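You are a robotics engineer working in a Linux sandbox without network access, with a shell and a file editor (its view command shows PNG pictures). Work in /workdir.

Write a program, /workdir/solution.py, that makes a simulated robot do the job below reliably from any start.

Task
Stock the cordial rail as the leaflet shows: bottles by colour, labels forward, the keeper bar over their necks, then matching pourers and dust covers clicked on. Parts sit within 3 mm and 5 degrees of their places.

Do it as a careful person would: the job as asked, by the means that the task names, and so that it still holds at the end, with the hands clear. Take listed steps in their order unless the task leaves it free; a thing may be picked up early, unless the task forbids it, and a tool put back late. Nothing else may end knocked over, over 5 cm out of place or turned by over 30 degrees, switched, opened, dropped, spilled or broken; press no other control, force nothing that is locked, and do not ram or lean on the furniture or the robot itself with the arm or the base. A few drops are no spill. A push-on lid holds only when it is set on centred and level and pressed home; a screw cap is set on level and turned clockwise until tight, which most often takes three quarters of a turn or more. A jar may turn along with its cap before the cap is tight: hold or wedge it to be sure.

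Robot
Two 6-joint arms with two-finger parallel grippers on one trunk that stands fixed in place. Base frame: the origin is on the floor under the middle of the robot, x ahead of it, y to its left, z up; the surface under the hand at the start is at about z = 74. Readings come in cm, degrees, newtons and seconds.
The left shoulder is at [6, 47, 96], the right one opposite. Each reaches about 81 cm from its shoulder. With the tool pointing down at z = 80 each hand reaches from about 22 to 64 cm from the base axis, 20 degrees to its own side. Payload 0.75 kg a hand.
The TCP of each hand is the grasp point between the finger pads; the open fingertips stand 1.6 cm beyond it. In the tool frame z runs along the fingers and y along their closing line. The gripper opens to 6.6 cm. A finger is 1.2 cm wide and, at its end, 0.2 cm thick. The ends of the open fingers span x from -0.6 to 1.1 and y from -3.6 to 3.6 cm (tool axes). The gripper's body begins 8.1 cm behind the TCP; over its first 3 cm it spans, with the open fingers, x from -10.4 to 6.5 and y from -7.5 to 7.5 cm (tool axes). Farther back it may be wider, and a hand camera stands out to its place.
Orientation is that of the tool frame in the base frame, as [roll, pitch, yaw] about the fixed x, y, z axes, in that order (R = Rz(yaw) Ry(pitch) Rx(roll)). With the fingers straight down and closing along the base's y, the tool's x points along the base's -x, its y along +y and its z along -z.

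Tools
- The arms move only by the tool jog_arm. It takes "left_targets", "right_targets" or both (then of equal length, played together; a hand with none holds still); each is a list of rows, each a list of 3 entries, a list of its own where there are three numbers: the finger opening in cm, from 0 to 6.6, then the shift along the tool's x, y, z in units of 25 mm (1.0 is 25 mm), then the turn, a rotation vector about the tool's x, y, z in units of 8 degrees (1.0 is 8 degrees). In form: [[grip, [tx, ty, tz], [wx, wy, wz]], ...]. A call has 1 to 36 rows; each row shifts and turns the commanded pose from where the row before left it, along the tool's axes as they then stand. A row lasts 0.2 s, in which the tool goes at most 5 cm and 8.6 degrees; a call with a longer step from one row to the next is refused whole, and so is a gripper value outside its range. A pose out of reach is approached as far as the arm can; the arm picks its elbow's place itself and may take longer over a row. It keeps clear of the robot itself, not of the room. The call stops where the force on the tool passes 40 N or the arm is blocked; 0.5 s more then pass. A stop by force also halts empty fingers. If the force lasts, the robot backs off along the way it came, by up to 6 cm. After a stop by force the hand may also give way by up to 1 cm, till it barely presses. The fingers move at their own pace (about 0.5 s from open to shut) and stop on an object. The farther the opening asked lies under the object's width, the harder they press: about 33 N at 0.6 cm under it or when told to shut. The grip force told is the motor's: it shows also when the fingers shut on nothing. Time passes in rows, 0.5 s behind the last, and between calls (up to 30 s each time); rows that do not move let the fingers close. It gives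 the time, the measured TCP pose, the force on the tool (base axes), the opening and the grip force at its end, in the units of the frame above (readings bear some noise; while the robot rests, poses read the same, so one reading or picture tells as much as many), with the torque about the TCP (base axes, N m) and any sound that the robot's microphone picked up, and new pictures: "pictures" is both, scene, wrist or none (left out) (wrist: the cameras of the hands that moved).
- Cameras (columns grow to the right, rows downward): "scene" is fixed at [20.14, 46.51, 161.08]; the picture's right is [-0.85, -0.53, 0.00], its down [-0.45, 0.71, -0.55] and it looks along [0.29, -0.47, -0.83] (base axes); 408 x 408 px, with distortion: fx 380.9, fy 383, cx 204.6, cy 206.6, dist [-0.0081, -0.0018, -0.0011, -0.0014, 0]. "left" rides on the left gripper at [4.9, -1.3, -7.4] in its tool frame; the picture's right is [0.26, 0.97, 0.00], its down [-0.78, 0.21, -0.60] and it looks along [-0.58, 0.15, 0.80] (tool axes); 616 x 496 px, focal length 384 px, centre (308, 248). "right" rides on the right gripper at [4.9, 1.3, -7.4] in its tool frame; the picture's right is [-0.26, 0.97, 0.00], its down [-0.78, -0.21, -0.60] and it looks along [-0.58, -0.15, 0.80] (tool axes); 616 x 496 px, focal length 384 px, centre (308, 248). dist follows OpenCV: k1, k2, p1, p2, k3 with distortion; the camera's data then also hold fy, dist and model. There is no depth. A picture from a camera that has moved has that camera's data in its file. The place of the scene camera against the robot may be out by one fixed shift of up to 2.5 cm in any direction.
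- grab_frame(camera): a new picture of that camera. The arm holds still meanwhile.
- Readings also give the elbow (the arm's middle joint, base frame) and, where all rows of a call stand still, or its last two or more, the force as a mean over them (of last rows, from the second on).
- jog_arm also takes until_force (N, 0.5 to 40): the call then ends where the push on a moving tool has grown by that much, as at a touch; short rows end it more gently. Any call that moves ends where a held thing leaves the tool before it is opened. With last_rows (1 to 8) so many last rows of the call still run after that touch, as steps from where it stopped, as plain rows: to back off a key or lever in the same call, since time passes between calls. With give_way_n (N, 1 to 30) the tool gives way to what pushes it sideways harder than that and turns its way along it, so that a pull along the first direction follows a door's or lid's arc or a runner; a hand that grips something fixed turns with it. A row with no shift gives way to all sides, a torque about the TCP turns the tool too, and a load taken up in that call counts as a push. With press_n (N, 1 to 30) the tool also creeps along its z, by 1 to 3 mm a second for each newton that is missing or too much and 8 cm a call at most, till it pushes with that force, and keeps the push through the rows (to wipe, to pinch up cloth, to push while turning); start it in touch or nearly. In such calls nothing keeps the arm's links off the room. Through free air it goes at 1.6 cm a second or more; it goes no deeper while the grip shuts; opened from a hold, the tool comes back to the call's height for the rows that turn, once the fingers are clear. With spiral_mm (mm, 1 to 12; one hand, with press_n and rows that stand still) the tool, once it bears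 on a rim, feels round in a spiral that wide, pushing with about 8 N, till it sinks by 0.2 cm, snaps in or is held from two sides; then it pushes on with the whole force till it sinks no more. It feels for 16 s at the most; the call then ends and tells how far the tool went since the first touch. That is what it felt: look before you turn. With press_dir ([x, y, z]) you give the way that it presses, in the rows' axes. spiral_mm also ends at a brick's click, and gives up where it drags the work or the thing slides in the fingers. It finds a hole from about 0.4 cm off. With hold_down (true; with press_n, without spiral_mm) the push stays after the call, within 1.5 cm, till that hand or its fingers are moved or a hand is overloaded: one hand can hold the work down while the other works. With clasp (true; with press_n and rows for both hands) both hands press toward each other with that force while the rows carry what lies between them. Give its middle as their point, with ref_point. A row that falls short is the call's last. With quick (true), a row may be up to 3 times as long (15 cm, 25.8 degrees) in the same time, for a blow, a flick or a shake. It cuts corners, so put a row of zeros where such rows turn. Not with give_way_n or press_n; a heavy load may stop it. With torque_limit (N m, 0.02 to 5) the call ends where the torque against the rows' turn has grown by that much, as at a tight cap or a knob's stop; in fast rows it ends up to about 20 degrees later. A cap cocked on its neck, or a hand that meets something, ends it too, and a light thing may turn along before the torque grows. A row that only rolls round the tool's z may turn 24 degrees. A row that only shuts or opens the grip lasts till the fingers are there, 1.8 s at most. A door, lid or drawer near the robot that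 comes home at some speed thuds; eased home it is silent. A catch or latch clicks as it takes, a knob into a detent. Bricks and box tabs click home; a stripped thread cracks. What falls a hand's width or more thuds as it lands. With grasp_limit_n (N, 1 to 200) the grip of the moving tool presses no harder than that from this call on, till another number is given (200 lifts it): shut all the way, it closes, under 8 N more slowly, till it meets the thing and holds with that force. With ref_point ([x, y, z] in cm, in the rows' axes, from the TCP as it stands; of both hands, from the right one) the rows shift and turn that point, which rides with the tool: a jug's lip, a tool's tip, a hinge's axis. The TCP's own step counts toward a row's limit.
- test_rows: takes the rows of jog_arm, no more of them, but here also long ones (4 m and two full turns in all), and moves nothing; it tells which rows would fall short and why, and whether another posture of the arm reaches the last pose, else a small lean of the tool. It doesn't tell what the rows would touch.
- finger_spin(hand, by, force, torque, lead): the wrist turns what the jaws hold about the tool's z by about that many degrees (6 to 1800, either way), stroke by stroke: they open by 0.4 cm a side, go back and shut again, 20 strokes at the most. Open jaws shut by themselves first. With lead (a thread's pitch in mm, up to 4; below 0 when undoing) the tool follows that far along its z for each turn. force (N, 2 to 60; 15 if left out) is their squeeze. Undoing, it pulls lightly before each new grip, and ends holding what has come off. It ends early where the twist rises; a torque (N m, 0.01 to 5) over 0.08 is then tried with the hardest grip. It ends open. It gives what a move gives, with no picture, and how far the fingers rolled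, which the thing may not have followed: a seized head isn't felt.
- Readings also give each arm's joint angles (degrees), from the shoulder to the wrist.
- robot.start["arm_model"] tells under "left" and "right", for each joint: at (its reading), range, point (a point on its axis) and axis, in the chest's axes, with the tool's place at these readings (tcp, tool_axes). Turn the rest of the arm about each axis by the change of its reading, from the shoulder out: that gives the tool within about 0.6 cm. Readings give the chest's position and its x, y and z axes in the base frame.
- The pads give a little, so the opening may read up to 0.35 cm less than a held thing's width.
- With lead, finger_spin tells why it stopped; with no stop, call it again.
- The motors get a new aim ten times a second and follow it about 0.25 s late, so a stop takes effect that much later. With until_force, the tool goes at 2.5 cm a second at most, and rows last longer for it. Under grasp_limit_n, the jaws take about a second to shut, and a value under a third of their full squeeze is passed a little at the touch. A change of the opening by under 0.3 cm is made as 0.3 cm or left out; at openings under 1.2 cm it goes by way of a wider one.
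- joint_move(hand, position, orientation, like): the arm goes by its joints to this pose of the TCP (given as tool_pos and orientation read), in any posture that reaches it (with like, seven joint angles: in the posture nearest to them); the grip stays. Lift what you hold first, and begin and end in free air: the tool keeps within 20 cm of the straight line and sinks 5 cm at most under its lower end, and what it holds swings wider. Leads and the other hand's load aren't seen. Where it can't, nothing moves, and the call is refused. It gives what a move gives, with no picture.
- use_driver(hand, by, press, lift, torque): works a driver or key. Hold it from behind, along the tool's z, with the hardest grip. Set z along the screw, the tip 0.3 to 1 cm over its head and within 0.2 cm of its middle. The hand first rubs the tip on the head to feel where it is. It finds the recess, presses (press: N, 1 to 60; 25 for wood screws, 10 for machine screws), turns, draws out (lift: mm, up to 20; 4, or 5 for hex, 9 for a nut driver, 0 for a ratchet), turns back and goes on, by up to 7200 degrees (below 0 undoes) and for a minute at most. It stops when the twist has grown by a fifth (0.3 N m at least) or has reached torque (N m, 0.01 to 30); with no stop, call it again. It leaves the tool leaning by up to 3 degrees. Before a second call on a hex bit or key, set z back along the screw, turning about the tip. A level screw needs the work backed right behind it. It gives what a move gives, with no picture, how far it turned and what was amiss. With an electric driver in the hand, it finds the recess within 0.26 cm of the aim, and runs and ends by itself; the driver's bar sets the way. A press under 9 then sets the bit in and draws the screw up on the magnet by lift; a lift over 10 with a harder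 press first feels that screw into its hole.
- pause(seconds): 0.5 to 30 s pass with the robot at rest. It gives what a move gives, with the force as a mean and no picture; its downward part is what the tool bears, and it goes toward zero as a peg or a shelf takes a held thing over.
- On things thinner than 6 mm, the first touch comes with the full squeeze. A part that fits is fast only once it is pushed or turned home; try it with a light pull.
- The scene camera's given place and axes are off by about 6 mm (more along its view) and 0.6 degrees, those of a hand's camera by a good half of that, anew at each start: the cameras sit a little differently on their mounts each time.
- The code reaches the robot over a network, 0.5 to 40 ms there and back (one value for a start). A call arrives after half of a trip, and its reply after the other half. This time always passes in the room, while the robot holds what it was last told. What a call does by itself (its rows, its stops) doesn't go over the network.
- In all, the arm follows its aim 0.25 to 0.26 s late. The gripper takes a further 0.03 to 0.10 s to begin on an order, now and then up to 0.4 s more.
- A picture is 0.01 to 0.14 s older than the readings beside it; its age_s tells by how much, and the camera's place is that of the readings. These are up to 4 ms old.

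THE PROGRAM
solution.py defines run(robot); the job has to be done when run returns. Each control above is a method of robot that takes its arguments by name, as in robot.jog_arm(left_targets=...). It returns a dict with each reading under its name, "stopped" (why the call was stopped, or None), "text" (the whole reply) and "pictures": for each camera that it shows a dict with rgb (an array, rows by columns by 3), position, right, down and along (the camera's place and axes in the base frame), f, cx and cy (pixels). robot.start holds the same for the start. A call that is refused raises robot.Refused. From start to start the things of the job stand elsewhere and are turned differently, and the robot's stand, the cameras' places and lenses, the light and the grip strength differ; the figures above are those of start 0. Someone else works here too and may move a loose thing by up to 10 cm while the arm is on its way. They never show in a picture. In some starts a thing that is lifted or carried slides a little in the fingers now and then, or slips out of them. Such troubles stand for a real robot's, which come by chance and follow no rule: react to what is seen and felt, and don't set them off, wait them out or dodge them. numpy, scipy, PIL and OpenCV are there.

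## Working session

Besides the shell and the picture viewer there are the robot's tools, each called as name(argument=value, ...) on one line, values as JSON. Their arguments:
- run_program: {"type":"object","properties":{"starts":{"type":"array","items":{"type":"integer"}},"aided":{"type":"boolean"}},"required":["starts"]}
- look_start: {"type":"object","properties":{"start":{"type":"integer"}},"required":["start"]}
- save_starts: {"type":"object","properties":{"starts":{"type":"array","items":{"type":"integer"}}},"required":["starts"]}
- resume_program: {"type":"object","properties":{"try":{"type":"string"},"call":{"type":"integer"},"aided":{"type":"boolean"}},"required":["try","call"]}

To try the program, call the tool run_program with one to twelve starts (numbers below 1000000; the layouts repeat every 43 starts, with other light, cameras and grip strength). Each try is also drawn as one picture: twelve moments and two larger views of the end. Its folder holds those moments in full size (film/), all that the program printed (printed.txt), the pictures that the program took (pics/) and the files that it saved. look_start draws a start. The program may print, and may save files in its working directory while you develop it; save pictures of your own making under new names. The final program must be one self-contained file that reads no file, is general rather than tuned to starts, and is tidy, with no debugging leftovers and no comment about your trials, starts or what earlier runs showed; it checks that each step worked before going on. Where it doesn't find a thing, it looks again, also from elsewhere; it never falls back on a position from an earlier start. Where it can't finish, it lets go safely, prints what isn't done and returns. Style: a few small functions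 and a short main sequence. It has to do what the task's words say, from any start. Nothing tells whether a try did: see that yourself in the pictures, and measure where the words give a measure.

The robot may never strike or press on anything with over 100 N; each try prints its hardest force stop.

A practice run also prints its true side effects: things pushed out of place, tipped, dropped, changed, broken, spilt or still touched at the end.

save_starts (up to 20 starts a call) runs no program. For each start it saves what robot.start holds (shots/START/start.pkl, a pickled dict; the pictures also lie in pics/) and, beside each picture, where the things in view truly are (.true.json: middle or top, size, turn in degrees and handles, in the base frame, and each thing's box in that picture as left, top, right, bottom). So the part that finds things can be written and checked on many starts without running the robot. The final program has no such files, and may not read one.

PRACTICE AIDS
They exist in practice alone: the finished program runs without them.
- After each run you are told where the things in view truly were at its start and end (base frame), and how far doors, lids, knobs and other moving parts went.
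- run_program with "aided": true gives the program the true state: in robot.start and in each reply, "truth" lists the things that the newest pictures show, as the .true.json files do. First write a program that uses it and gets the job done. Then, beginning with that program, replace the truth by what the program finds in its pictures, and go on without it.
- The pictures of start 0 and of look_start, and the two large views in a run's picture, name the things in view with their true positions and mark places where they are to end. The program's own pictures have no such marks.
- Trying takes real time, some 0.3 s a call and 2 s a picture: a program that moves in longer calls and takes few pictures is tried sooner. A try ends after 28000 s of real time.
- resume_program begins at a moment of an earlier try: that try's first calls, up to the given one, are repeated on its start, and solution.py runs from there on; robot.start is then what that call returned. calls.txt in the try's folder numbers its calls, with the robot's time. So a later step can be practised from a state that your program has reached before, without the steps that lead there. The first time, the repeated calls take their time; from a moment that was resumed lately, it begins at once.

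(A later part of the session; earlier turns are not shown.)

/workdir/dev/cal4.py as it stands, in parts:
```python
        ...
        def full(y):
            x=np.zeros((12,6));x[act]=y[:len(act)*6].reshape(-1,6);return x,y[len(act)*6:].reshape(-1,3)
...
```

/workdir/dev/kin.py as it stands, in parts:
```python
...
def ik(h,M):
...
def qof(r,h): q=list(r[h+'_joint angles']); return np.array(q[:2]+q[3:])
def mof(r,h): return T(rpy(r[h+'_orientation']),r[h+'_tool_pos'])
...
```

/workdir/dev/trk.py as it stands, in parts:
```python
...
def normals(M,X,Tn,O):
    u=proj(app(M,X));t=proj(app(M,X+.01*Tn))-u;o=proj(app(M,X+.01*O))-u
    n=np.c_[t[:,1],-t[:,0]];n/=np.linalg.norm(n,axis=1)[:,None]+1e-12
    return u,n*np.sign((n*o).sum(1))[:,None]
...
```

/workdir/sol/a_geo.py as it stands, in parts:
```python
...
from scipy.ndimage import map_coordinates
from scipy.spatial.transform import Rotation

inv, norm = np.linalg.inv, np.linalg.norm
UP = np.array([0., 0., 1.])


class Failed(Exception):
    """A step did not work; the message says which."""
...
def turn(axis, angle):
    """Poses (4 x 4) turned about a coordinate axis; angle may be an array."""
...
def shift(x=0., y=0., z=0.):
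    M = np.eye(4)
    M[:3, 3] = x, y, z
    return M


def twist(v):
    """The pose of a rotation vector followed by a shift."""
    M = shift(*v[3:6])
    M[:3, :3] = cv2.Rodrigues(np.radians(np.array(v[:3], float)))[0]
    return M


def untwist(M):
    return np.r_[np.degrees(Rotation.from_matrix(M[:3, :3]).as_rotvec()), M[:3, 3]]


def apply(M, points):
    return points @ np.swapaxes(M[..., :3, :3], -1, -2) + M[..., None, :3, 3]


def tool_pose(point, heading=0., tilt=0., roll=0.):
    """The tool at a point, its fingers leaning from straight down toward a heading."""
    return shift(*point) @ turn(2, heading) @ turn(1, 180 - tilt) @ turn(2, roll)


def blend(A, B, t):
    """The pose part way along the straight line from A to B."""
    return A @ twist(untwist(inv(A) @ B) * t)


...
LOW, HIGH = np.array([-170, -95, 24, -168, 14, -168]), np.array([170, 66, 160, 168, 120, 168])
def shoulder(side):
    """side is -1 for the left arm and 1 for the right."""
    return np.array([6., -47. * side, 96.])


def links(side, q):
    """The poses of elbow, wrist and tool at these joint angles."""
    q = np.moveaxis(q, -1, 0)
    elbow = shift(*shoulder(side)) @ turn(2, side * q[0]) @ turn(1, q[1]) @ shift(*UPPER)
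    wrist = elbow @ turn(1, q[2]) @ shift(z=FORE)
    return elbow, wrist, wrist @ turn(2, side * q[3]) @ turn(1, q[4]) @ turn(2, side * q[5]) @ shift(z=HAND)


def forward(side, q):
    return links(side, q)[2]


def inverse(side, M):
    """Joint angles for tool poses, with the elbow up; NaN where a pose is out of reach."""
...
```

```bash
cd /workdir; python3 - <<'E'
s=open('sol/a_geo.py').read()
s=s.replace("from scipy.spatial.transform","from scipy.spatial import ConvexHull\nfrom scipy.spatial.transform")
s=s.replace("""    return np.r_[np.degrees(Rotation.from_matrix(M[:3, :3]).as_rotvec()), M[:3, 3]]""","""    return np.concatenate([Rotation.from_matrix(M[..., :3, :3]).as_rotvec(degrees=True), M[..., :3, 3]], -1)""")
s=s.replace("UP = np.array([0., 0., 1.])","UP = np.array([0., 0., 1.])\nTABLE = 74.\nrng = np.random.default_rng(0)")
s+='''
# ------------------------------------------------------------------ solids

class Solid:
    """A convex body, as its bounding planes and a ball around it."""

    def __init__(self, planes, centre, radius):
        self.planes, self.centre, self.radius = planes, centre, radius

    def at(self, M):
        return Solid(self.planes @ inv(M), M[:3, :3] @ self.centre + M[:3, 3], self.radius)

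    def distance(self, points):
        return (points @ self.planes[:, :3].T + self.planes[:, 3]).max(-1)

    def hides(self, points, eye):
        """Which points cannot be seen from the eye; the last 2 mm of a ray do not count."""
        a = points @ self.planes[:, :3].T + self.planes[:, 3]
        b = self.planes[:, :3] @ eye + self.planes[:, 3]
        t = a / (a - b + 1e-12)
        enter, leave = np.where(a > b, t, -np.inf).max(-1), np.where(a <= b, t, np.inf).min(-1)
        return (np.maximum(enter, .2 / norm(points - eye, axis=-1)) < np.minimum(leave, 1))


def hull(points):
    points = np.array(points, float)
    centre = (points.min(0) + points.max(0)) / 2
    return Solid(np.unique(ConvexHull(points).equations.round(6), axis=0), centre, norm(points - centre, axis=1).max())


def grid(xs, ys, zs):
    return np.array([[x, y, z] for x in xs for y in ys for z in zs], float)


def box(xs, ys, zs):
    return hull(grid(xs, ys, zs))


def rings(profile, x=0., y=0., n=12):
    """Points on the circles (radius, height) round an upright axis."""
    a = np.arange(n) * 2 * np.pi / n
    return np.vstack([np.c_[x + r * np.cos(a), y + r * np.sin(a), np.full(n, z)] for r, z in profile])


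def post(radius, low, high, x=0., y=0.):
    return hull(rings([(radius, low), (radius, high)], x, y))


def clearance(points, solids, far=4.):
    """The least distance, up to far, from each set of points (last two axes) to the table and the solids."""
    d = np.minimum(points[..., 2] - TABLE, far)
    for solid in solids:
        near = ((points - solid.centre) ** 2).sum(-1) < (solid.radius + far) ** 2
        d[near] = np.minimum(d[near], solid.distance(points[near]))
    return d.min(-1)


def finger(opening, side, zs):
    """Points on the outline of one finger at some depths along the tool."""
    points = []
    for z in zs:
        t = min(1., (1.66 - z) / 7.2)
        points.append(grid(np.linspace(-.15 - 2.65 * t, .82 + 2 * t, 3), side * (opening / 2 + np.array([0, .24 + 2.1 * t])), [z]))
    return np.vstack(points)


BODY = [grid([-2.4, 0, 2.4], np.linspace(-7.5, 7.5, 9), [-8.1, -10.8]),
        grid([3.8, 6.5], [-2.3, 0, 2.3], [-7.3, -10]),
        grid([-10.9, -8.5, -6], [-2.4, 0, 2.4], [-10.5, -14.2]),
        rings([(3.2, -13), (3.2, -16), (4, -19), (4, -22)], n=6)]


def hand_points(opening):
    return np.vstack([finger(opening, s, [1.66, 1, .2, -.8, -2, -3.5, -5.5]) for s in (-1, 1)] + BODY)


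def hand_solids(opening):
    return [hull(finger(opening, s, [1.66, -5.5, -8.1])) for s in (-1, 1)] + BODY_SOLIDS


BODY_SOLIDS = [hull(points) for points in BODY]

'''
open('sol/a_geo.py','w').write(s)
E
cat > sol/b_see.py <<'E'

# ------------------------------------------------------------- edge fitting
# An outline is an array with a row for each point: place, tangent, outward direction, and the
# weights on red, green and blue that are greater inside the edge than outside (all 0: any step).

FOCAL, CENTRE, SIZE = 384., np.array([308., 248.]), np.array([616, 496])
DARK, ANY = np.full(3, -1 / 3), np.zeros(3)


def outline(places, tangents, outward, weights):
    return np.hstack(np.broadcast_arrays(places, tangents, outward, weights))


def line(a, b, outward, weights, n):
    a, b = np.array(a, float), np.array(b, float)
    return outline(a + np.outer((np.arange(n) + .5) / n, b - a), (b - a) / norm(b - a), outward, weights)


def circle(centre, radius, sense, weights, n):
    a = (np.arange(n) + .5) * 2 * np.pi / n
    out = np.c_[np.cos(a), np.sin(a), 0 * a]
    return outline(centre + radius * out, np.cross(UP, out), sense * out, weights)


def project(M, points):
    P = apply(M, points)
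    return P[..., :2] / np.maximum(P[..., 2:], 1e-3) * FOCAL + CENTRE


def sample(image, u):
    """The image at the points u, with NaN outside of it."""
    return np.stack([map_coordinates(image[..., c], [u[..., 1], u[..., 0]], order=1, cval=np.nan)
                     for c in range(image.shape[2])], -1)


def find_steps(image, u, normals, weights, reach):
    """How far along each normal the best fitting step in the image lies, and whether there is one."""
    s = np.arange(-reach - 1, reach + 1.01, .5)
    values = sample(image, u[:, None] + normals[:, None] * s[:, None])
    steps, s, i = values[:, :-2] - values[:, 2:], s[1:-1], np.arange(len(u))
    g = np.where(weights.any(1)[:, None], (steps * weights[:, None]).sum(2), norm(steps, axis=2) / 1.7)
    g = np.nan_to_num(g, nan=-1)
    k = np.clip(np.argmax(np.minimum(g, 20 + g / 4) * (1 - .5 * abs(s) / (reach + 1)), 1), 2, len(s) - 3)
    around = np.arange(-2, 3)
    w = np.clip(g[i[:, None], k[:, None] + around] - .3 * g[i, k][:, None], 0, None)
    d = s[k] + .5 * (w @ around) / (w.sum(1) + 1e-9)
    return d, (g[i, k] > 4) & (abs(d) < reach)


class View:
    """A picture of a hand's camera, with the arm's state and the solids that may block the sight."""

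    def __init__(self, arm, rgb):
        self.arm, self.q, self.width = arm, arm.q, arm.width
        self.image = cv2.GaussianBlur(rgb.astype(np.float32), (0, 0), .6)
        self.fingers = hand_solids(arm.width - .1)[:2]
        self.blockers = []

    @property
    def tool(self):
        return self.arm.pose_at(self.q)

    @property
    def camera(self):
        return self.tool @ self.arm.mount

    def sees(self, points):
        tool, camera = self.tool, self.camera
        seen = (abs(project(inv(camera), points) - CENTRE) < SIZE / 2 - 4).all(1)
        for solid in [f.at(tool) for f in self.fingers] + self.blockers:
            seen &= ~solid.hides(points, camera[:3, 3])
        return seen


class Fit:
    """Moves a pose till the outline that edges(eye) gives lies on the steps in the views.

    spread tells how far the pose may be off, as a turn and a shift along its own axes.
    """

    def __init__(self, views, edges, pose, spread, reach=16):
        self.pose, self.bias = pose, 0.
        prior = np.diag(np.r_[spread, .3] ** -2.)
        for r in [r for r in (40, 30, 22, 16, 11, 7, 5, 3, 2, 2) if r <= reach]:
            found = [self.match(view, edges, r) for view in views]
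            for _ in range(3):
                J, miss, ok = (np.concatenate(a) for a in zip(*[self.linearise(*f) for f in found]))
                w = ok / (1 + (4 * miss / r) ** 2) ** 2 / (r / 3) ** 2
                H = J.T @ (J * w[:, None])
                step = np.linalg.solve(H + prior, J.T @ (w * miss) + prior @ np.r_[untwist(inv(pose) @ self.pose), self.bias])
                self.pose, self.bias = self.pose @ twist(-step), self.bias - step[6]
        self.count = int((ok & (abs(miss) < 1.2)).sum())
        self.share = self.count / max(len(ok), 1)
        self.information = H[:6, :6] - np.outer(H[6, :6], H[6, :6]) / (H[6, 6] + prior[6, 6])
        self.found = found

    def match(self, view, edges, reach):
        to_camera = inv(view.camera)
        M = to_camera @ self.pose
        E = edges(inv(M)[:3, 3])
        E = E[view.sees(apply(self.pose, E[:, :3]))]
        u = project(M, E[:, :3])
        along, out = (project(M, E[:, :3] + .01 * E[:, k:k + 3]) - u for k in (3, 6))
        n = along[:, ::-1] * [1, -1]
        n *= (np.sign((n * out).sum(1)) / (norm(n, axis=1) + 1e-12))[:, None]
        d, ok = find_steps(view.image, u, n, E[:, 9:], reach)
        return to_camera, E[:, :3], u + n * d[:, None], n, ok

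    def linearise(self, to_camera, X, targets, n, ok):
        M = to_camera @ self.pose
        P = apply(M, X)
        g = (np.c_[n, -(n * P[:, :2]).sum(1) / P[:, 2]] * FOCAL / P[:, 2:]) @ M[:3, :3]
        miss = ((project(M, X) - targets) * n).sum(1) + self.bias
        return np.c_[np.radians(np.cross(X, g)), g, np.ones(len(X))], miss, ok


def finger_edges(width):
    """The outline of the fingers as the hand's own camera sees them."""
    rows = []
    for s in (-1, 1):
        inner, outer = [-.147, s * (width / 2 - .006), 1.662], [.823, s * (width / 2 + .235), 1.662]
        rows += [line(inner, [-1.819, s * (width / 2 + .453), -3], [-.6, -s, 0], DARK, 30),
                 line(outer, [1.364, s * (width / 2 + 1.364), -1], [1, s * .1, .5], DARK, 20),
                 line([.823, s * width / 2, 1.662], inner, [0, -s, 0], DARK, 8)]
    return lambda eye: np.vstack(rows)


SOCKETS = dict(green=-9.3, red=-3.1, yellow=3.1, blue=9.3)
RAIL_TOP, RAIL_FLOOR, POSTS = 3., .9, 13.7


def rail_edges(eye):
    rows = []
    for x in SOCKETS.values():
        for z, other in ((RAIL_TOP, RAIL_FLOOR), (RAIL_FLOOR, RAIL_TOP)):
            rim = circle([x, 0, z], 2.5, 1, -DARK, 40)
            behind = rim[:, :3] + (eye - rim[:, :3]) * (other - z) / (eye[2] - z)
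            rows.append(rim[norm(behind[:, :2] - [x, 0], axis=1) < 2.25])
    for s in (-1, 1):
        if s * eye[1] < 2.4:
            rows.append(line([-14.8, s * 3.4, RAIL_TOP], [14.8, s * 3.4, RAIL_TOP], [0, s, 0], DARK, 60))
        if s * eye[0] < 13.8:
            rows.append(line([s * 14.8, -3.4, RAIL_TOP], [s * 14.8, 3.4, RAIL_TOP], [s, 0, 0], DARK, 16))
    return np.vstack(rows)


def ground_view(view, z, low, size, cell):
    """The picture laid onto a level plane: rows along y, columns along x, NaN where it is not seen."""
    points = grid(low[0] + cell * np.arange(size[0]), low[1] + cell * np.arange(size[1]), [z])
    values = sample(view.image, project(inv(view.camera), points))
    values[~view.sees(points)] = np.nan
    return values.reshape(*size, 3).transpose(1, 0, 2)


def best_places(evidence, template, yaws, low, cell):
    """For each yaw the best match of template(x, y) with the evidence, as (score, x, y, yaw), best first."""
    r = np.arange(-18, 18.01, cell)
    x, y = np.meshgrid(r, r)
    places = []
    for yaw in yaws:
        c, s = np.cos(np.radians(yaw)), np.sin(np.radians(yaw))
        kernel = template(c * x + s * y, c * y - s * x).astype(np.float32)
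        score = cv2.filter2D(evidence.astype(np.float32), -1, kernel / abs(kernel).sum(), borderType=cv2.BORDER_CONSTANT)
        j, i = np.unravel_index(score.argmax(), score.shape)
        places.append((score[j, i], low[0] + cell * i, low[1] + cell * j, yaw))
    return sorted(places, reverse=True)


def rail_template(x, y):
    block = (abs(x) < 14.8) & (abs(y) < 3.4)
    sockets = np.hypot(abs(abs(x) - 6.2) - 3.1, y) < 2.5
    return 2. * (block & ~sockets) - (~block & (abs(x) < 17) & (abs(y) < 6))


def spot_rail(view):
    """Rough poses of the rail, most likely first, from the dark shape of its top."""
    low, cell = (20, -35), .5
    grey = ground_view(view, TABLE + RAIL_TOP, low, (120, 170), cell).max(2)
    dark = np.nan_to_num(np.clip((.6 - grey / np.nanpercentile(grey, 70)) * 5, -1, 1))
    return [(score, shift(x, y, TABLE) @ turn(2, yaw))
            for score, x, y, yaw in best_places(dark, rail_template, range(0, 180, 3), low, cell)[:1]]

E
cat > sol/c_arm.py <<'E'

# --------------------------------------------------------------------- arms

GIVE = np.array([1.5, .15, .2, 5., .75, 5.])
ERROR_SPREAD = np.r_[1.2, .6, .7, 3, 1.5, 3.5, [.2] * 3, [.4] * 3, [.2] * 3, [.25] * 3]


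class Arm:
    """One arm. Poses are true ones: the readings corrected by self.errors, which are the
    joints' offsets, a twist of the arm's base and a twist of its camera."""

    def __init__(self, robot, name):
        self.robot, self.name, self.side = robot, name, 1 if name == 'right' else -1
        s = self.side
        along, right = np.array([-.577, -.153 * s, .802]), np.array([-.256 * s, .967, 0])
        self.drawn_mount = shift(4.857, 1.288 * s, -7.375)
        self.drawn_mount[:3, :3] = Rotation.from_matrix(np.c_[right, np.cross(along, right), along]).as_matrix()
        self.set_errors(np.zeros(18))
        self.opening, self.play, self.load = 6.6, np.zeros(6), None
        self.read(robot.start)
        self.aim = forward(s, self.q)

    def set_errors(self, errors):
        self.errors = errors
        self.base = shift(*shoulder(self.side)) @ twist(errors[6:12]) @ shift(*-shoulder(self.side))
        self.mount = twist(errors[12:]) @ self.drawn_mount

    def pose_at(self, q):
        return self.base @ forward(self.side, q + self.errors[:6])

    def joints_for(self, M):
        return inverse(self.side, inv(self.base) @ M) - self.errors[:6]

    @property
    def pose(self):
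        return self.pose_at(self.q)

    def read(self, reply):
        M = shift(*reply[self.name + '_tool_pos'])
        M[:3, :3] = Rotation.from_euler('xyz', reply[self.name + '_orientation'], degrees=True).as_matrix()
        self.q, self.width = inverse(self.side, M), reply[self.name + '_width']
        self.force = np.array(reply.get(self.name + '_mean force', reply[self.name + '_force']))
        self.reply = reply

    def look(self):
        return View(self, self.robot.grab_frame(camera=self.name)['pictures'][self.name]['rgb'])

    def lag(self, q, play):
        """How far the joints' aims must lie beyond q, for gravity and for friction in the directions play."""
        r = norm((links(self.side, q)[1][:3, 3] - shoulder(self.side))[:2])
        return np.array([0, -.025 * r, -.48, 0, -.15, 0]) + play * [.2, .012 * r, .22, .08, .12, .22]

    def send(self, aims, **options):
        """Runs the rows that lead through these joint aims; gives why it stopped early, or None."""
        rows = []
        for M in forward(self.side, np.array(aims)):
            v = untwist(inv(self.aim) @ M)
            n = int(max(norm(v[:3]) / 8.4, norm(v[3:]) / 4.8)) + 1
            for pose in [blend(self.aim, M, (i + 1) / n) for i in range(n)]:
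                v, self.aim = untwist(inv(self.aim) @ pose), pose
                rows.append([float(self.opening), list(v[3:] / 2.5), list(v[:3] / 8)])
        for i in range(0, len(rows), 36):
            self.read(self.robot.jog_arm(**{self.name + '_targets': rows[i:i + 36]}, **options))
            stop = self.reply['stopped'] or next((key for key in self.reply if 'out of reach' in key), None)
            if stop:
                self.aim = forward(self.side, self.q)
                return stop

    def follow(self, path, rest=1, **options):
        """Goes through the joint angles of path, a row for each, making up for sag and friction."""
        aims, before, play = [], self.q, self.play
        for a, b in zip([self.q] + list(path), path):
            play = np.where(abs(b - a) > .01, np.sign(b - a), play)
            aims.append(b + self.lag(b, play))
        stop = self.send(aims + aims[-1:] * rest, **options)
        if stop:
            raise Failed(f'the {self.name} arm stopped: {stop}')
        self.play = play
        self.aim = forward(self.side, self.q + self.lag(self.q, play))

    def settle(self, M, tolerance=.04, tries=8):
        """Creeps the last millimetres to a pose; gives the distance left."""
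        for i in range(tries + 1):
            error = untwist(inv(self.pose) @ M)
            if norm(error[3:]) < tolerance and norm(error[:3]) < 12 * tolerance or i == tries:
                self.iters = i
                return norm(error[3:])
            step = self.joints_for(M) - self.q
            step[abs(step) < [.015, .015, .03, .1, .06, .15]] = 0
            self.follow([self.q + step])

E
cat > dev/t_servo2.py <<'E'
import pickle
np.set_printoptions(precision=2,suppress=True,linewidth=200)
def jpath(arm,q):
    n=1
    while 1:
        qs=np.linspace(arm.q,q,n+1);M=forward(arm.side,qs);d=untwist(inv(M[:-1])@M[1:])
        if norm(d[:,:3],axis=1).max()<7 and norm(d[:,3:],axis=1).max()<4: return qs[1:]
        n+=1
def run(robot):
    L=Arm(robot,'left');R=Arm(robot,'right');log=[]
    R.follow(jpath(R,R.joints_for(tool_pose([35,-30,104]))))
    for k in range(16):
        while 1:
            M=tool_pose([rng.uniform(38,62),rng.uniform(-5,25),rng.uniform(100,104)],rng.uniform(-90,10),rng.uniform(0,65),rng.choice([0,180]));q=inverse(-1,M)
            if (q>LOW).all() and (q<HIGH).all(): break
        L.follow(jpath(L,q));E=[]
        for i in range(6):
            E.append((L.q-q,(L.pose-M)[:3,3]));L.settle(M,0,1)
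        D=[]
        for i in range(1,7):
            N=shift(z=-.4*i)@M;L.follow([L.joints_for(N)]);D.append((L.pose-N)[:3,3])
        log.append((q,E,D))
    pickle.dump(log,open('log.pkl','wb'))
E
cat sol/a_geo.py sol/b_see.py sol/c_arm.py dev/t_servo2.py > solution.py
```

```text
(no output)
```

run_program(starts=[7], aided=true)

```text
start 7: the program ran to its end; ended at 267 s after 210 calls; force stops 0; side effects: none; picture: runs/014_start7/film.png
truly, at the start (base frame, cm): cordial rail middle [45.9, 6.5, 81.1], turned -166.0 degrees; keeper bar middle [47.7, -7.8, 76.2], turned -6.0 degrees; apple cordial bottle middle [39.3, 44.4, 81.8], turned -85.0 degrees; cherry cordial bottle middle [49.0, 36.8, 81.8], turned -85.0 degrees; lemon cordial bottle middle [48.2, 45.2, 81.8], turned -85.0 degrees; blueberry cordial bottle middle [40.0, 36.0, 81.8], turned -85.0 degrees; green pourer middle [49.9, -14.6, 78.3], turned -96.0 degrees; green dust cover middle [39.2, -19.8, 75.5], turned 123.0 degrees; red pourer middle [34.9, -10.8, 76.1], turned 67.0 degrees; red dust cover middle [55.2, -21.4, 76.9], turned -96.0 degrees; yellow pourer middle [63.2, -18.9, 75.3], turned -38.0 degrees; yellow dust cover middle [45.8, -18.8, 75.5], turned 149.0 degrees; blue pourer middle [44.0, -14.0, 78.3], turned -96.0 degrees; blue dust cover middle [51.3, -21.0, 75.5], turned 174.0 degrees; pourer board middle [47.0, -14.3, 75.4], turned -96.0 degrees; bottle board middle [44.1, 40.6, 74.6], turned -85.0 degrees
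truly, at the end (base frame, cm): cordial rail middle [45.9, 6.5, 81.1], turned -166.0 degrees; keeper bar middle [47.7, -7.8, 76.2], turned -6.0 degrees; apple cordial bottle middle [39.3, 44.4, 81.8], turned -85.0 degrees; cherry cordial bottle middle [49.0, 36.8, 81.8], turned -85.0 degrees; lemon cordial bottle middle [48.2, 45.2, 81.8], turned -85.0 degrees; blueberry cordial bottle middle [40.0, 36.0, 81.8], turned -85.0 degrees; green pourer middle [49.9, -14.6, 78.3], turned -96.0 degrees; green dust cover middle [39.2, -19.8, 75.5], turned 123.0 degrees; red pourer middle [34.9, -10.8, 76.1], turned 67.0 degrees; red dust cover middle [55.2, -21.4, 76.9], turned -96.0 degrees; yellow pourer middle [63.2, -18.9, 75.3], turned -38.0 degrees; yellow dust cover middle [45.8, -18.8, 75.5], turned 149.0 degrees; blue pourer middle [44.0, -14.0, 78.3], turned -96.0 degrees; blue dust cover middle [51.3, -21.0, 75.5], turned 174.0 degrees; cordial rail leaflet middle [85.3, 4.5, 87.3], turned -94.0 degrees; pourer board middle [47.0, -14.3, 75.4], turned -96.0 degrees
```

```bash
cd /workdir/dev; cat > an1.py <<'E'
import pickle,numpy as np,sys
np.set_printoptions(precision=1,suppress=True,linewidth=200)
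log=pickle.load(open(sys.argv[1]+'/log.pkl','rb'))
for q,E,D in log:
    print(q.round().astype(int),'xy',np.array([np.hypot(*e[1][:2])*10 for e in E]),'z',np.array([e[1][2]*10 for e in E]),'| xy',np.array([np.hypot(*e[:2])*10 for e in D]),'z',np.array([e[2]*10 for e in D]))
np.set_printoptions(precision=2)
print(np.sqrt(np.mean([[e[0]**2 for e in E] for q,E,D in log],0)))
E
python3 an1.py ../runs/014_start7
```

```text
[ 31  42  51  49  62 108] xy [2.8 3.3 1.6 2.  0.6 0.7] z [12.1  1.8 -2.4 -0.4 -0.9 -0.5] | xy [1.2 0.3 0.6 0.6 0.1 0.6] z [ 2.5  0.1 -1.7  1.9  0.5 -0.4]
[  45   18   89  -55   48 -102] xy [1.5 1.3 1.9 0.6 1.1 1. ] z [-2.5 -0.1 -0.8  0.2 -0.3  1.2] | xy [0.9 0.7 0.6 0.9 0.4 1.6] z [ 1.8  1.2 -1.3 -0.1  1.3 -0.2]
[42  5 96 -5 69 26] xy [2.1 1.6 1.8 1.  0.4 0.6] z [-1.  -0.9 -0.3 -0.  -0.3  0.2] | xy [0.7 0.6 1.  0.3 1.6 0.7] z [ 1.5  0.3 -0.2  1.3 -0.4 -3.4]
[27 16 99 82 23 87] xy [1.2 1.1 1.1 1.  1.3 1. ] z [-0.8 -0.4 -0.8 -1.4  1.   1.8] | xy [1.4 1.3 1.1 0.2 0.3 0.8] z [ 4.1 -0.5 -0.7 -1.6  1.1  1.4]
[ 34  21  89  25  14 -29] xy [2.1 0.5 0.8 1.3 0.8 2. ] z [-1.8 -1.6 -1.7  0.5  1.  -0.5] | xy [1.5 0.4 0.3 1.  1.5 0.2] z [ 4.7  0.4 -0.  -1.3  1.2 -0.8]
[  42   21   73   -5   65 -167] xy [1.1 1.1 1.7 0.8 1.1 1.8] z [-2.8  2.6  2.  -1.  -1.3  0.8] | xy [0.5 0.7 0.9 0.6 1.2 0.2] z [-0.6  0.   1.1  1.7  0.7  0.5]
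[32 22 70  0 83  4] xy [2.2 0.9 1.2 1.9 1.3 2.7] z [-3.7 -1.4  1.8  2.2 -0.3  0. ] | xy [1.4 0.6 0.7 0.9 1.2 0.6] z [-0.8  2.6 -0.3 -3.1  0.6  0.7]
[ 47  34  44   1  98 160] xy [0.9 0.3 0.9 0.8 0.7 1.7] z [-2.7 -0.7  2.2 -1.5 -0.6  0.2] | xy [0.9 0.4 0.3 1.1 0.3 0.1] z [-2.5  0.6 -0.6 -0.7  1.3  1.3]
[ 51  25  73  10  40 -14] xy [1.7 0.3 1.8 1.  1.1 0.5] z [-4.   2.  -0.3  0.9  0.3 -1.8] | xy [1.4 1.4 1.7 0.6 1.3 0.5] z [ 2.5 -4.2  2.3  2.8  0.2 -1.7]
[ 18   3 105  43  58 100] xy [3.7 0.5 0.9 1.  1.5 0.7] z [ 1.   0.3 -0.2 -0.7 -0.8  1.4] | xy [1.3 0.9 0.4 0.2 0.6 1.1] z [ 0.9  0.7 -0.9  0.9 -0.5  0.6]
[ 22   3 103  26  39 140] xy [1.9 2.1 1.2 1.4 1.4 1.3] z [-3.4  1.  -0.6 -1.5 -1.7  2.6] | xy [0.9 1.1 0.1 0.4 1.1 1. ] z [ 1.5  1.7 -1.2  0.8 -0.3 -0.1]
[25 30 61 -7 58 12] xy [0.7 0.9 1.6 1.1 0.9 1.1] z [-1.7  0.2  0.8  0.8 -1.9 -1.8] | xy [1.4 0.1 1.7 0.9 0.8 0.4] z [ 1.9  1.1 -0.8 -1.4 -0.8 -0.3]
[  45   28   76  -52   29 -118] xy [1.5 0.4 1.  1.6 1.3 1. ] z [-4.7  0.3  0.7  2.2  2.5 -1.1] | xy [0.9 1.4 0.6 1.  0.3 0.9] z [ 2.2  1.   0.7  0.1  0.5 -2. ]
[41 20 67 -1 92 48] xy [1.2 0.5 0.4 0.4 0.2 1.3] z [-3.5 -0.9  1.5  1.2 -0.3 -0.3] | xy [0.9 0.6 1.4 0.6 0.9 1. ] z [-0.2  0.5 -0.1  1.6  1.6 -1.8]
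[  33   25   84  -61   39 -100] xy [1.6 1.3 1.  1.1 0.3 0.3] z [-1.  -1.  -0.3 -0.9  0.3 -1.2] | xy [1.2 1.  0.6 1.  1.6 0.6] z [ 3.5 -0.1 -0.1 -1.3  0.7  2.1]
[  45   30   76  -60   35 -106] xy [3.5 2.3 0.8 0.2 1.4 1.1] z [-4.  -0.7  0.5 -0.8 -2.   2.4] | xy [2.1 0.5 0.3 0.4 0.4 0.3] z [ 0.6  2.6  1.5 -0.9 -0.3 -1.4]
[[0.19 0.35 0.52 0.56 0.27 0.56]
 [0.14 0.12 0.19 0.29 0.29 0.44]
 [0.11 0.13 0.22 0.34 0.26 0.43]
 [0.05 0.11 0.23 0.43 0.26 0.36]
 [0.1  0.07 0.15 0.38 0.24 0.42]
 [0.09 0.09 0.25 0.64 0.28 0.6 ]]
```

```bash
cd /workdir/dev; python3 - <<'E'
from kin import *
log=pickle.load(open('../runs/011_start7/log.pkl','rb'))
for l in log:
    t=l.get('tag')
    if t and t[0]=='step' and t[1]==1 and t[2]<2 and t[3]==1: print(t,ik('left',l['cmd']),l['r']['left_joint angles'],ik('left',mof(l['r'],'left')),l['r']['left_orientation'])
log=pickle.load(open('../runs/010_start7/log.pkl','rb'))
for key in[('left',0),('left',1),('right',0)]:
    L=[l for l in log if l.get('tag')==key];h=key[0]
    d=np.array([qof(l['r'],h)-ik(h,mof(l['r'],h)) for l in L]);print(key,d.std(0))
    for src in('ang','pose'):
        q=np.array([qof(l['r'],h) if src=='ang' else ik(h,mof(l['r'],h)) for l in L]);c=np.array([ik(h,l['cmd']) for l in L])
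        R=[]
        for j in range(6):
            best=[]
            for dl in np.arange(0,1,.02):
                p=[c[0,j]]
                for x in c[1:,j]: p.append(np.clip(p[-1],x-dl,x+dl))
                r=(q[:,j]-p)[5:];best.append((r.std(),dl,r))
            b=min(best,key=lambda b:b[0]);R.append(b)
        print(src,[(round(b[1],2),round(b[0],2)) for b in R]);
    print(np.corrcoef([b[2] for b in R]));print('autocorr',[round(np.corrcoef(b[2][1:],b[2][:-1])[0,1],2) for b in R])
E
```

```text
('step', 1, 0, 1) [41.85 33.76 71.28  0.27 24.95 -0.33] [42.0, 35.6, 0.0, 71.4, -0.5, 25.8, 0.5] [42.03 35.62 71.42 -0.51 25.76  0.48] [179.8, 47.2, 138.0]
('step', 1, 0, 1) [41.81 33.86 71.12  0.35 25.02 -0.44] [42.0, 35.6, 0.0, 71.4, -0.5, 25.8, 0.5] [42.   35.57 71.5  -0.41 25.63  0.44] [179.9, 47.3, 138.1]
('step', 1, 0, 1) [41.76 33.95 70.96  0.43 25.09 -0.54] [42.0, 35.6, 0.0, 71.4, -0.3, 25.8, 0.5] [42.01 35.55 71.48 -0.3  25.67  0.49] [-179.9, 47.3, 138.3]
('step', 1, 0, 1) [41.72 34.04 70.79  0.51 25.17 -0.64] [42.0, 35.6, 0.0, 71.3, -0.1, 25.8, 0.3] [42.01 35.56 71.37  0.   25.77  0.27] [-179.7, 47.3, 138.4]
('step', 1, 0, 1) [41.67 34.14 70.63  0.59 25.24 -0.74] [42.0, 35.6, 0.0, 71.3, 0.1, 25.8, 0.1] [41.99 35.53 71.4   0.19 25.66  0.03] [-179.7, 47.4, 138.3]
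('step', 1, 0, 1) [41.63 34.23 70.46  0.67 25.31 -0.84] [41.9, 35.6, 0.0, 71.2, 0.3, 25.8, -0.2] [41.85 35.55 71.26  0.43 25.69 -0.28] [-179.7, 47.5, 138.3]
('step', 1, 0, 1) [41.58 34.33 70.3   0.75 25.38 -0.94] [41.9, 35.6, 0.0, 71.2, 0.3, 25.8, -0.2] [41.84 35.56 71.17  0.45 25.77 -0.31] [-179.7, 47.5, 138.3]
('step', 1, 0, 1) [41.54 34.42 70.13  0.82 25.45 -1.04] [41.9, 35.6, 0.0, 71.1, 0.3, 25.8, -0.2] [41.86 35.58 71.11  0.43 25.81 -0.28] [-179.7, 47.5, 138.3]
('step', 1, 1, 1) [41.85 33.59 71.59  0.28 24.82 -0.35] [41.8, 35.5, 0.0, 71.7, -0.1, 25.4, -0.1] [41.81 35.46 71.67  0.03 25.27 -0.22] [179.8, 47.6, 137.9]
('step', 1, 1, 1) [41.8  33.5  71.74  0.37 24.76 -0.47] [41.8, 35.4, 0.0, 72.0, -0.1, 25.1, -0.1] [41.81 35.44 72.03  0.04 25.04 -0.23] [179.8, 47.5, 137.9]
('step', 1, 1, 1) [41.75 33.42 71.88  0.46 24.7  -0.58] [41.8, 35.4, 0.0, 72.1, 0.0, 25.1, -0.1] [41.8  35.41 72.05  0.11 25.04 -0.23] [179.9, 47.5, 138.0]
('step', 1, 1, 1) [41.7  33.34 72.02  0.56 24.64 -0.7 ] [41.8, 35.4, 0.0, 72.1, 0.2, 25.1, -0.1] [41.81 35.39 72.15  0.23 24.96 -0.2 ] [-179.9, 47.5, 138.2]
('step', 1, 1, 1) [41.64 33.26 72.17  0.65 24.58 -0.82] [41.8, 35.4, 0.0, 72.2, 0.2, 25.0, -0.1] [41.83 35.36 72.2   0.   24.94  0.09] [-179.9, 47.5, 138.3]
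('step', 1, 1, 1) [41.59 33.17 72.31  0.75 24.52 -0.94] [41.8, 35.3, 0.0, 72.3, 0.3, 25.0, -0.2] [41.77 35.31 72.35  0.59 24.95 -0.49] [-179.7, 47.4, 138.3]
('step', 1, 1, 1) [41.54 33.09 72.45  0.85 24.46 -1.06] [41.8, 35.3, 0.0, 72.3, 0.3, 25.0, -0.2] [41.79 35.29 72.36  0.38 24.95 -0.22] [-179.7, 47.4, 138.4]
('step', 1, 1, 1) [41.49 33.01 72.6   0.94 24.4  -1.19] [41.8, 35.3, 0.0, 72.5, 0.3, 25.0, -0.2] [41.82 35.27 72.54  0.09 24.89  0.07] [-179.8, 47.3, 138.4]
('left', 0) [0.03 0.06 0.1  0.03 0.08 0.04]
ang [(np.float64(0.2), np.float64(0.11)), (np.float64(0.56), np.float64(0.24)), (np.float64(0.0), np.float64(0.48)), (np.float64(0.1), np.float64(0.14)), (np.float64(0.1), np.float64(0.37)), (np.float64(0.32), np.float64(0.14))]
pose [(np.float64(0.2), np.float64(0.1)), (np.float64(0.56), np.float64(0.25)), (np.float64(0.0), np.float64(0.48)), (np.float64(0.1), np.float64(0.13)), (np.float64(0.1), np.float64(0.37)), (np.float64(0.32), np.float64(0.14))]
[[ 1.    0.02 -0.32 -0.26  0.31  0.61]
 [ 0.02  1.   -0.47  0.    0.42  0.2 ]
 [-0.32 -0.47  1.   -0.06 -0.82 -0.19]
 [-0.26  0.   -0.06  1.   -0.01 -0.1 ]
 [ 0.31  0.42 -0.82 -0.01  1.    0.17]
 [ 0.61  0.2  -0.19 -0.1   0.17  1.  ]]
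autocorr [np.float64(0.65), np.float64(0.68), np.float64(0.71), np.float64(-0.08), np.float64(0.37), np.float64(0.47)]
('left', 1) [0.03 0.04 0.06 0.08 0.07 0.09]
ang [(np.float64(0.24), np.float64(0.13)), (np.float64(0.9), np.float64(0.01)), (np.float64(0.34), np.float64(0.26)), (np.float64(0.02), np.float64(0.27)), (np.float64(0.12), np.float64(0.24)), (np.float64(0.26), np.float64(0.22))]
pose [(np.float64(0.24), np.float64(0.13)), (np.float64(0.86), np.float64(0.03)), (np.float64(0.34), np.float64(0.25)), (np.float64(0.04), np.float64(0.26)), (np.float64(0.12), np.float64(0.23)), (np.float64(0.26), np.float64(0.23))]
[[ 1.   -0.09  0.14 -0.37 -0.33  0.36]
 [-0.09  1.   -0.17  0.08  0.23 -0.14]
 [ 0.14 -0.17  1.    0.19 -0.69 -0.08]
 [-0.37  0.08  0.19  1.   -0.17 -0.63]
 [-0.33  0.23 -0.69 -0.17  1.   -0.03]
 [ 0.36 -0.14 -0.08 -0.63 -0.03  1.  ]]
autocorr [np.float64(0.56), np.float64(0.13), np.float64(0.65), np.float64(0.09), np.float64(0.46), np.float64(0.24)]
('right', 0) [0.04 0.04 0.04 0.06 0.06 0.07]
ang [(np.float64(0.28), np.float64(0.11)), (np.float64(0.54), np.float64(0.1)), (np.float64(0.44), np.float64(0.19)), (np.float64(0.08), np.float64(0.2)), (np.float64(0.04), np.float64(0.25)), (np.float64(0.12), np.float64(0.21))]
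pose [(np.float64(0.28), np.float64(0.1)), (np.float64(0.54), np.float64(0.1)), (np.float64(0.44), np.float64(0.2)), (np.float64(0.08), np.float64(0.22)), (np.float64(0.04), np.float64(0.26)), (np.float64(0.12), np.float64(0.21))]
[[ 1.    0.2  -0.21 -0.39  0.1   0.47]
 [ 0.2   1.   -0.21 -0.16  0.07 -0.04]
 [-0.21 -0.21  1.   -0.16 -0.71  0.02]
 [-0.39 -0.16 -0.16  1.   -0.03 -0.62]
 [ 0.1   0.07 -0.71 -0.03  1.    0.16]
 [ 0.47 -0.04  0.02 -0.62  0.16  1.  ]]
autocorr [np.float64(0.38), np.float64(0.55), np.float64(0.57), np.float64(0.22), np.float64(0.65), np.float64(0.15)]
```

```bash
cd /workdir; cat > dev/t_servo3.py <<'E'
import pickle
np.set_printoptions(precision=2,suppress=True,linewidth=200)
def jpath(arm,q):
    n=1
    while 1:
        qs=np.linspace(arm.q,q,n+1);M=forward(arm.side,qs);d=untwist(inv(M[:-1])@M[1:])
        if norm(d[:,:3],axis=1).max()<7 and norm(d[:,3:],axis=1).max()<4: return qs[1:]
        n+=1
def run(robot):
    L=Arm(robot,'left');log={}
    M=tool_pose([50,10,102],-30,30,0);L.follow(jpath(L,inverse(-1,M)))
    Z=[6.6,[0,0,0],[0,0,0]]
    def go(tag,t,w,hold=1,n=1):
        r=robot.jog_arm(left_targets=[[6.6,list(t),list(w)]]*n+[Z]*hold);L.read(r);log.setdefault(tag,[]).append((untwist(inv(M)@forward(-1,L.q)),L.q,r['left_joint angles']))
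    z=np.zeros(3)
    for tag,t,w,h in(('T',[.4,.4,.4],z,1),('Th',[.4,.4,.4],z,6),('Rz',z,[0,0,.3],1),('Ry',z,[0,.3,0],1)):
        for i in range(7):
            go(tag+'+',np.array(t),np.array(w),h);go(tag+'-',-np.array(t),-np.array(w),h)
    for tag,t,w in(('rampT',[0,.013,0],z),('rampRz',z,[0,0,.013]),('rampRy',z,[0,.013,0])):
        go('x',np.array(t)*30,np.array(w)*30)
        for i in range(14): go(tag,np.array(t),np.array(w))
    pickle.dump(log,open('log.pkl','wb'))
E
cat sol/a_geo.py sol/b_see.py sol/c_arm.py dev/t_servo3.py > solution.py
```

```text
(no output)
```

run_program(starts=[7], aided=true)

```text
start 7: the program ran to its end; ended at 108 s after 102 calls; force stops 0; side effects: none; picture: runs/015_start7/film.png
truly, at the start (base frame, cm): cordial rail middle [45.9, 6.5, 81.1], turned -166.0 degrees; keeper bar middle [47.7, -7.8, 76.2], turned -6.0 degrees; apple cordial bottle middle [39.3, 44.4, 81.8], turned -85.0 degrees; cherry cordial bottle middle [49.0, 36.8, 81.8], turned -85.0 degrees; lemon cordial bottle middle [48.2, 45.2, 81.8], turned -85.0 degrees; blueberry cordial bottle middle [40.0, 36.0, 81.8], turned -85.0 degrees; green pourer middle [49.9, -14.6, 78.3], turned -96.0 degrees; green dust cover middle [39.2, -19.8, 75.5], turned 123.0 degrees; red pourer middle [34.9, -10.8, 76.1], turned 67.0 degrees; red dust cover middle [55.2, -21.4, 76.9], turned -96.0 degrees; yellow pourer middle [63.2, -18.9, 75.3], turned -38.0 degrees; yellow dust cover middle [45.8, -18.8, 75.5], turned 149.0 degrees; blue pourer middle [44.0, -14.0, 78.3], turned -96.0 degrees; blue dust cover middle [51.3, -21.0, 75.5], turned 174.0 degrees; pourer board middle [47.0, -14.3, 75.4], turned -96.0 degrees; bottle board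 middle [44.1, 40.6, 74.6], turned -85.0 degrees
truly, at the end (base frame, cm): cordial rail middle [45.9, 6.5, 81.1], turned -166.0 degrees; keeper bar middle [47.7, -7.8, 76.2], turned -6.0 degrees; apple cordial bottle middle [39.3, 44.4, 81.8], turned -85.0 degrees; cherry cordial bottle middle [49.0, 36.8, 81.8], turned -85.0 degrees; lemon cordial bottle middle [48.2, 45.2, 81.8], turned -85.0 degrees; blueberry cordial bottle middle [40.0, 36.0, 81.8], turned -85.0 degrees; green pourer middle [49.9, -14.6, 78.3], turned -96.0 degrees; green dust cover middle [39.2, -19.8, 75.5], turned 123.0 degrees; red pourer middle [34.9, -10.8, 76.1], turned 67.0 degrees; red dust cover middle [55.2, -21.4, 76.9], turned -96.0 degrees; yellow pourer middle [63.2, -18.9, 75.3], turned -38.0 degrees; yellow dust cover middle [45.8, -18.8, 75.5], turned 149.0 degrees; blue pourer middle [44.0, -14.0, 78.3], turned -96.0 degrees; blue dust cover middle [51.3, -21.0, 75.5], turned 174.0 degrees; pourer board middle [47.0, -14.3, 75.4], turned -96.0 degrees; cordial rail leaflet middle [85.3, 4.5, 87.3], turned -94.0 degrees
```

```bash
cd /workdir/dev; python3 - <<'E'
import pickle,numpy as np
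np.set_printoptions(precision=2,suppress=True,linewidth=200)
log=pickle.load(open('../runs/015_start7/log.pkl','rb'))
for k,v in log.items():
    if k=='x' or k[-1]=='-': continue
    print(k)
    for e,q,a in v: print('  ',e*[1,1,1,10,10,10],q-v[0][1])
E
```

```text
T+
   [ 0.3  -1.1  -0.34  3.16  8.62  6.14] [0. 0. 0. 0. 0. 0.]
   [ 0.25 -0.8  -0.43  4.73  7.96  7.78] [ 0.09  0.14  0.09 -0.05  0.08  0.22]
   [ 0.2  -0.6  -0.34  6.17  9.24  9.49] [-0.05  0.18  0.39  0.01 -0.06  0.01]
   [ 0.15 -0.4  -0.43  5.85  9.71  8.17] [-0.09  0.18  0.07  0.06  0.46  0.01]
   [ 0.25 -0.8  -0.43  3.26 10.21  7.01] [-0.2   0.21 -0.28  0.15  0.35 -0.18]
   [ 0.25 -0.8  -0.43  3.66  9.92  7.12] [-0.16  0.16 -0.15  0.12  0.27 -0.12]
   [ 0.29 -1.1  -0.51  1.04 10.98  5.06] [-0.31  0.14 -0.6   0.23  0.42 -0.27]
Th+
   [ 0.25 -0.7  -0.43  5.73  8.85  9.39] [0. 0. 0. 0. 0. 0.]
   [ 0.25 -0.7  -0.43  4.89 10.18  8.95] [-0.17  0.03 -0.21  0.12  0.15 -0.23]
   [ 0.25 -0.8  -0.43  3.73  9.66  7.54] [-0.11  0.02 -0.5   0.08  0.36 -0.18]
   [ 0.3  -1.   -0.34  1.51  6.91  4.56] [ 0.2   0.03 -1.15 -0.06  0.84  0.01]
   [ 0.25 -0.8  -0.43  4.71  6.03  7.44] [ 0.35 -0.01 -0.37 -0.21  0.32  0.38]
   [ 0.25 -0.6  -0.43  5.85  8.21  8.98] [ 0.08  0.01 -0.11 -0.01  0.2   0.06]
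   [ 0.15 -0.5  -0.43  8.03  9.45  9.45] [ 0.   -0.27  0.6  -0.09 -0.1   0.09]
Rz+
   [ 0.06 -0.82  1.8  -2.95  3.7  -7.07] [0. 0. 0. 0. 0. 0.]
   [ 0.21 -0.81  1.89 -3.25  3.   -7.25] [ 0.02  0.05 -0.13  0.17  0.05 -0.17]
   [  0.42  -1.11   1.89  -6.1    2.21 -10.11] [ 0.02  0.06 -0.79  0.38  0.36 -0.34]
   [  0.17  -1.01   1.8   -5.81   3.09 -10.16] [ 0.02  0.06 -0.8   0.11  0.53 -0.12]
   [  0.01  -1.01   1.54  -6.25   3.7  -10.02] [ 0.    0.15 -0.97 -0.05  0.64  0.2 ]
   [ 0.27 -1.32  1.97 -7.18  2.64 -9.71] [ 0.01  0.17 -0.94  0.16  0.23 -0.32]
   [ 0.27 -1.32  1.97 -7.31  2.38 -9.63] [ 0.04  0.22 -1.01  0.15  0.26 -0.29]
Ry+
   [  0.2    0.8   -0.53  -5.75   1.7  -10.07] [0. 0. 0. 0. 0. 0.]
   [  0.45   1.2   -0.09  -5.44   0.63 -10.83] [ 0.01  0.14 -0.45  0.39  0.64 -0.64]
   [  0.5    1.2   -0.36  -6.3    0.41 -10.68] [-0.01  0.32 -0.8   0.47  0.79 -0.44]
   [  0.1    1.2   -0.35  -5.72   1.56 -10.09] [ 0.03  0.29 -0.59 -0.    0.72 -0.18]
   [ 0.5   0.9  -0.35 -6.01  0.49 -9.12] [-0.    0.24 -0.27  0.36  0.07 -0.36]
   [  0.25   1.2   -0.27  -5.67   1.46 -10.35] [-0.02  0.23 -0.54  0.19  0.68 -0.39]
   [  0.35   1.2   -0.09  -6.95   1.19 -11.11] [-0.04  0.4  -1.05  0.33  1.   -0.69]
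rampT
   [ 0.35 -0.1  -0.26 -3.67  9.47  0.04] [0. 0. 0. 0. 0. 0.]
   [ 0.45 -0.1  -0.26 -3.72  9.47 -0.05] [-0.04 -0.02  0.01  0.14 -0.02 -0.11]
   [ 0.5  -0.1  -0.17 -3.69  9.42 -0.18] [-0.05 -0.04  0.03  0.21 -0.02 -0.24]
   [ 0.5  -0.1  -0.17 -3.76  9.78 -0.25] [-0.1  -0.05  0.02  0.23 -0.02 -0.3 ]
   [ 0.5  -0.1  -0.17 -3.85 10.   -0.43] [-0.12 -0.07  0.01  0.25  0.01 -0.33]
   [ 0.5  -0.1  -0.17 -3.92 10.36 -0.51] [-0.17 -0.08  0.01  0.27  0.02 -0.38]
   [ 0.3  -0.4   0.   -4.91 11.48 -0.74] [-0.21 -0.13  0.06 -0.01 -0.23 -0.45]
   [ 0.3  -0.4   0.   -4.95 11.7  -0.84] [-0.24 -0.14  0.06  0.01 -0.22 -0.48]
   [ 0.3  -0.4   0.   -4.88 11.74 -0.99] [-0.24 -0.18  0.09  0.01 -0.22 -0.48]
   [ 0.3  -0.5   0.   -4.8  11.7  -0.58] [-0.23 -0.2   0.25 -0.03 -0.45 -0.44]
   [ 0.3  -0.5   0.   -4.81 11.79 -0.69] [-0.24 -0.22  0.25 -0.02 -0.44 -0.46]
   [ 0.25 -0.3   0.09 -3.12 12.06  0.76] [-0.25 -0.23  0.61 -0.05 -0.57 -0.5 ]
   [ 0.25 -0.3   0.09 -3.13 12.14  0.65] [-0.26 -0.25  0.61 -0.04 -0.56 -0.52]
   [ 0.25 -0.3   0.09 -3.3  13.5   0.64] [-0.42 -0.27  0.63  0.06 -0.58 -0.71]
rampRz
   [ 0.31 -0.34  2.94 -3.6  13.1   0.35] [0. 0. 0. 0. 0. 0.]
   [ 0.31 -0.44  2.93 -3.72 13.15  0.3 ] [-0.   -0.05  0.09 -0.02 -0.14  0.01]
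   [ 0.31 -0.44  2.93 -3.79 13.32 -0.01] [-0.02 -0.08  0.09 -0.01 -0.11 -0.01]
   [ 0.42 -0.55  3.45 -3.98 13.34  0.1 ] [-0.07 -0.12  0.18  0.12 -0.3  -0.63]
   [ 0.42 -0.55  3.45 -3.99 13.42 -0.01] [-0.08 -0.13  0.18  0.12 -0.29 -0.64]
   [ 0.32 -0.55  3.45 -3.99 13.51 -0.12] [-0.04 -0.14  0.17 -0.01 -0.25 -0.54]
   [ 0.32 -0.55  3.45 -4.   13.6  -0.23] [-0.05 -0.15  0.18 -0.01 -0.24 -0.55]
   [ 0.32 -0.55  3.45 -4.1  13.6  -0.4 ] [-0.05 -0.15  0.15 -0.   -0.21 -0.56]
   [ 0.32 -0.55  3.45 -4.29 13.42 -0.53] [-0.03 -0.13  0.07 -0.01 -0.15 -0.54]
   [ 0.3  -0.17  3.98 -3.14 13.93 -1.19] [-0.08 -0.19  0.04  0.09  0.31 -1.18]
   [ 0.3  -0.17  3.98 -3.36 13.98 -1.41] [-0.09 -0.18 -0.04  0.1   0.38 -1.19]
   [ 0.3  -0.17  3.98 -3.57 13.75 -1.75] [-0.06 -0.17 -0.13  0.09  0.46 -1.17]
   [ 0.31 -0.27  3.98 -3.67 13.75 -1.92] [-0.06 -0.24 -0.03  0.07  0.33 -1.15]
   [ 0.37 -0.48  4.4  -4.26 13.78 -2.04] [-0.09 -0.29  0.05  0.11  0.08 -1.62]
rampRy
   [  0.23   1.71   4.4   -7.19  14.12 -10.74] [0. 0. 0. 0. 0. 0.]
   [  0.23   1.71   4.4   -7.32  14.17 -10.79] [-0.01  0.02 -0.05  0.01  0.03 -0.01]
   [  0.07   2.21   4.34  -6.78  14.34 -10.06] [ 0.02  0.36 -0.58 -0.09  0.74  0.11]
   [  0.07   2.21   4.34  -6.85  14.39 -10.01] [ 0.01  0.38 -0.61 -0.09  0.75  0.1 ]
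   [  0.07   2.21   4.34  -6.9   14.39 -10.1 ] [ 0.01  0.38 -0.63 -0.09  0.77  0.1 ]
   [ 0.07  2.21  4.34 -6.93 14.44 -9.97] [ 0.    0.4  -0.64 -0.08  0.76  0.09]
   [ 0.07  2.21  4.34 -6.93 14.44 -9.97] [ 0.    0.4  -0.64 -0.08  0.76  0.09]
   [ 0.2   2.62  4.26 -6.58 13.93 -9.94] [-0.01  0.63 -1.1   0.16  1.37  0.02]
   [ 0.2   2.62  4.26 -6.71 13.98 -9.98] [-0.02  0.65 -1.15  0.17  1.4   0.01]
   [ 0.2   2.62  4.26 -6.83 13.95 -9.91] [-0.02  0.68 -1.21  0.17  1.42  0.01]
   [ 0.2   2.62  4.26 -6.83 13.95 -9.91] [-0.02  0.68 -1.21  0.17  1.42  0.01]
   [  0.08   3.12   4.28  -6.37  14.27 -10.41] [-0.02  0.9  -1.74  0.14  2.24 -0.02]
   [  0.08   3.12   4.28  -6.54  14.23 -10.43] [-0.01  0.93 -1.81  0.14  2.28 -0.02]
   [  0.08   3.12   4.28  -6.61  14.28 -10.39] [-0.02  0.95 -1.84  0.14  2.29 -0.03]
```

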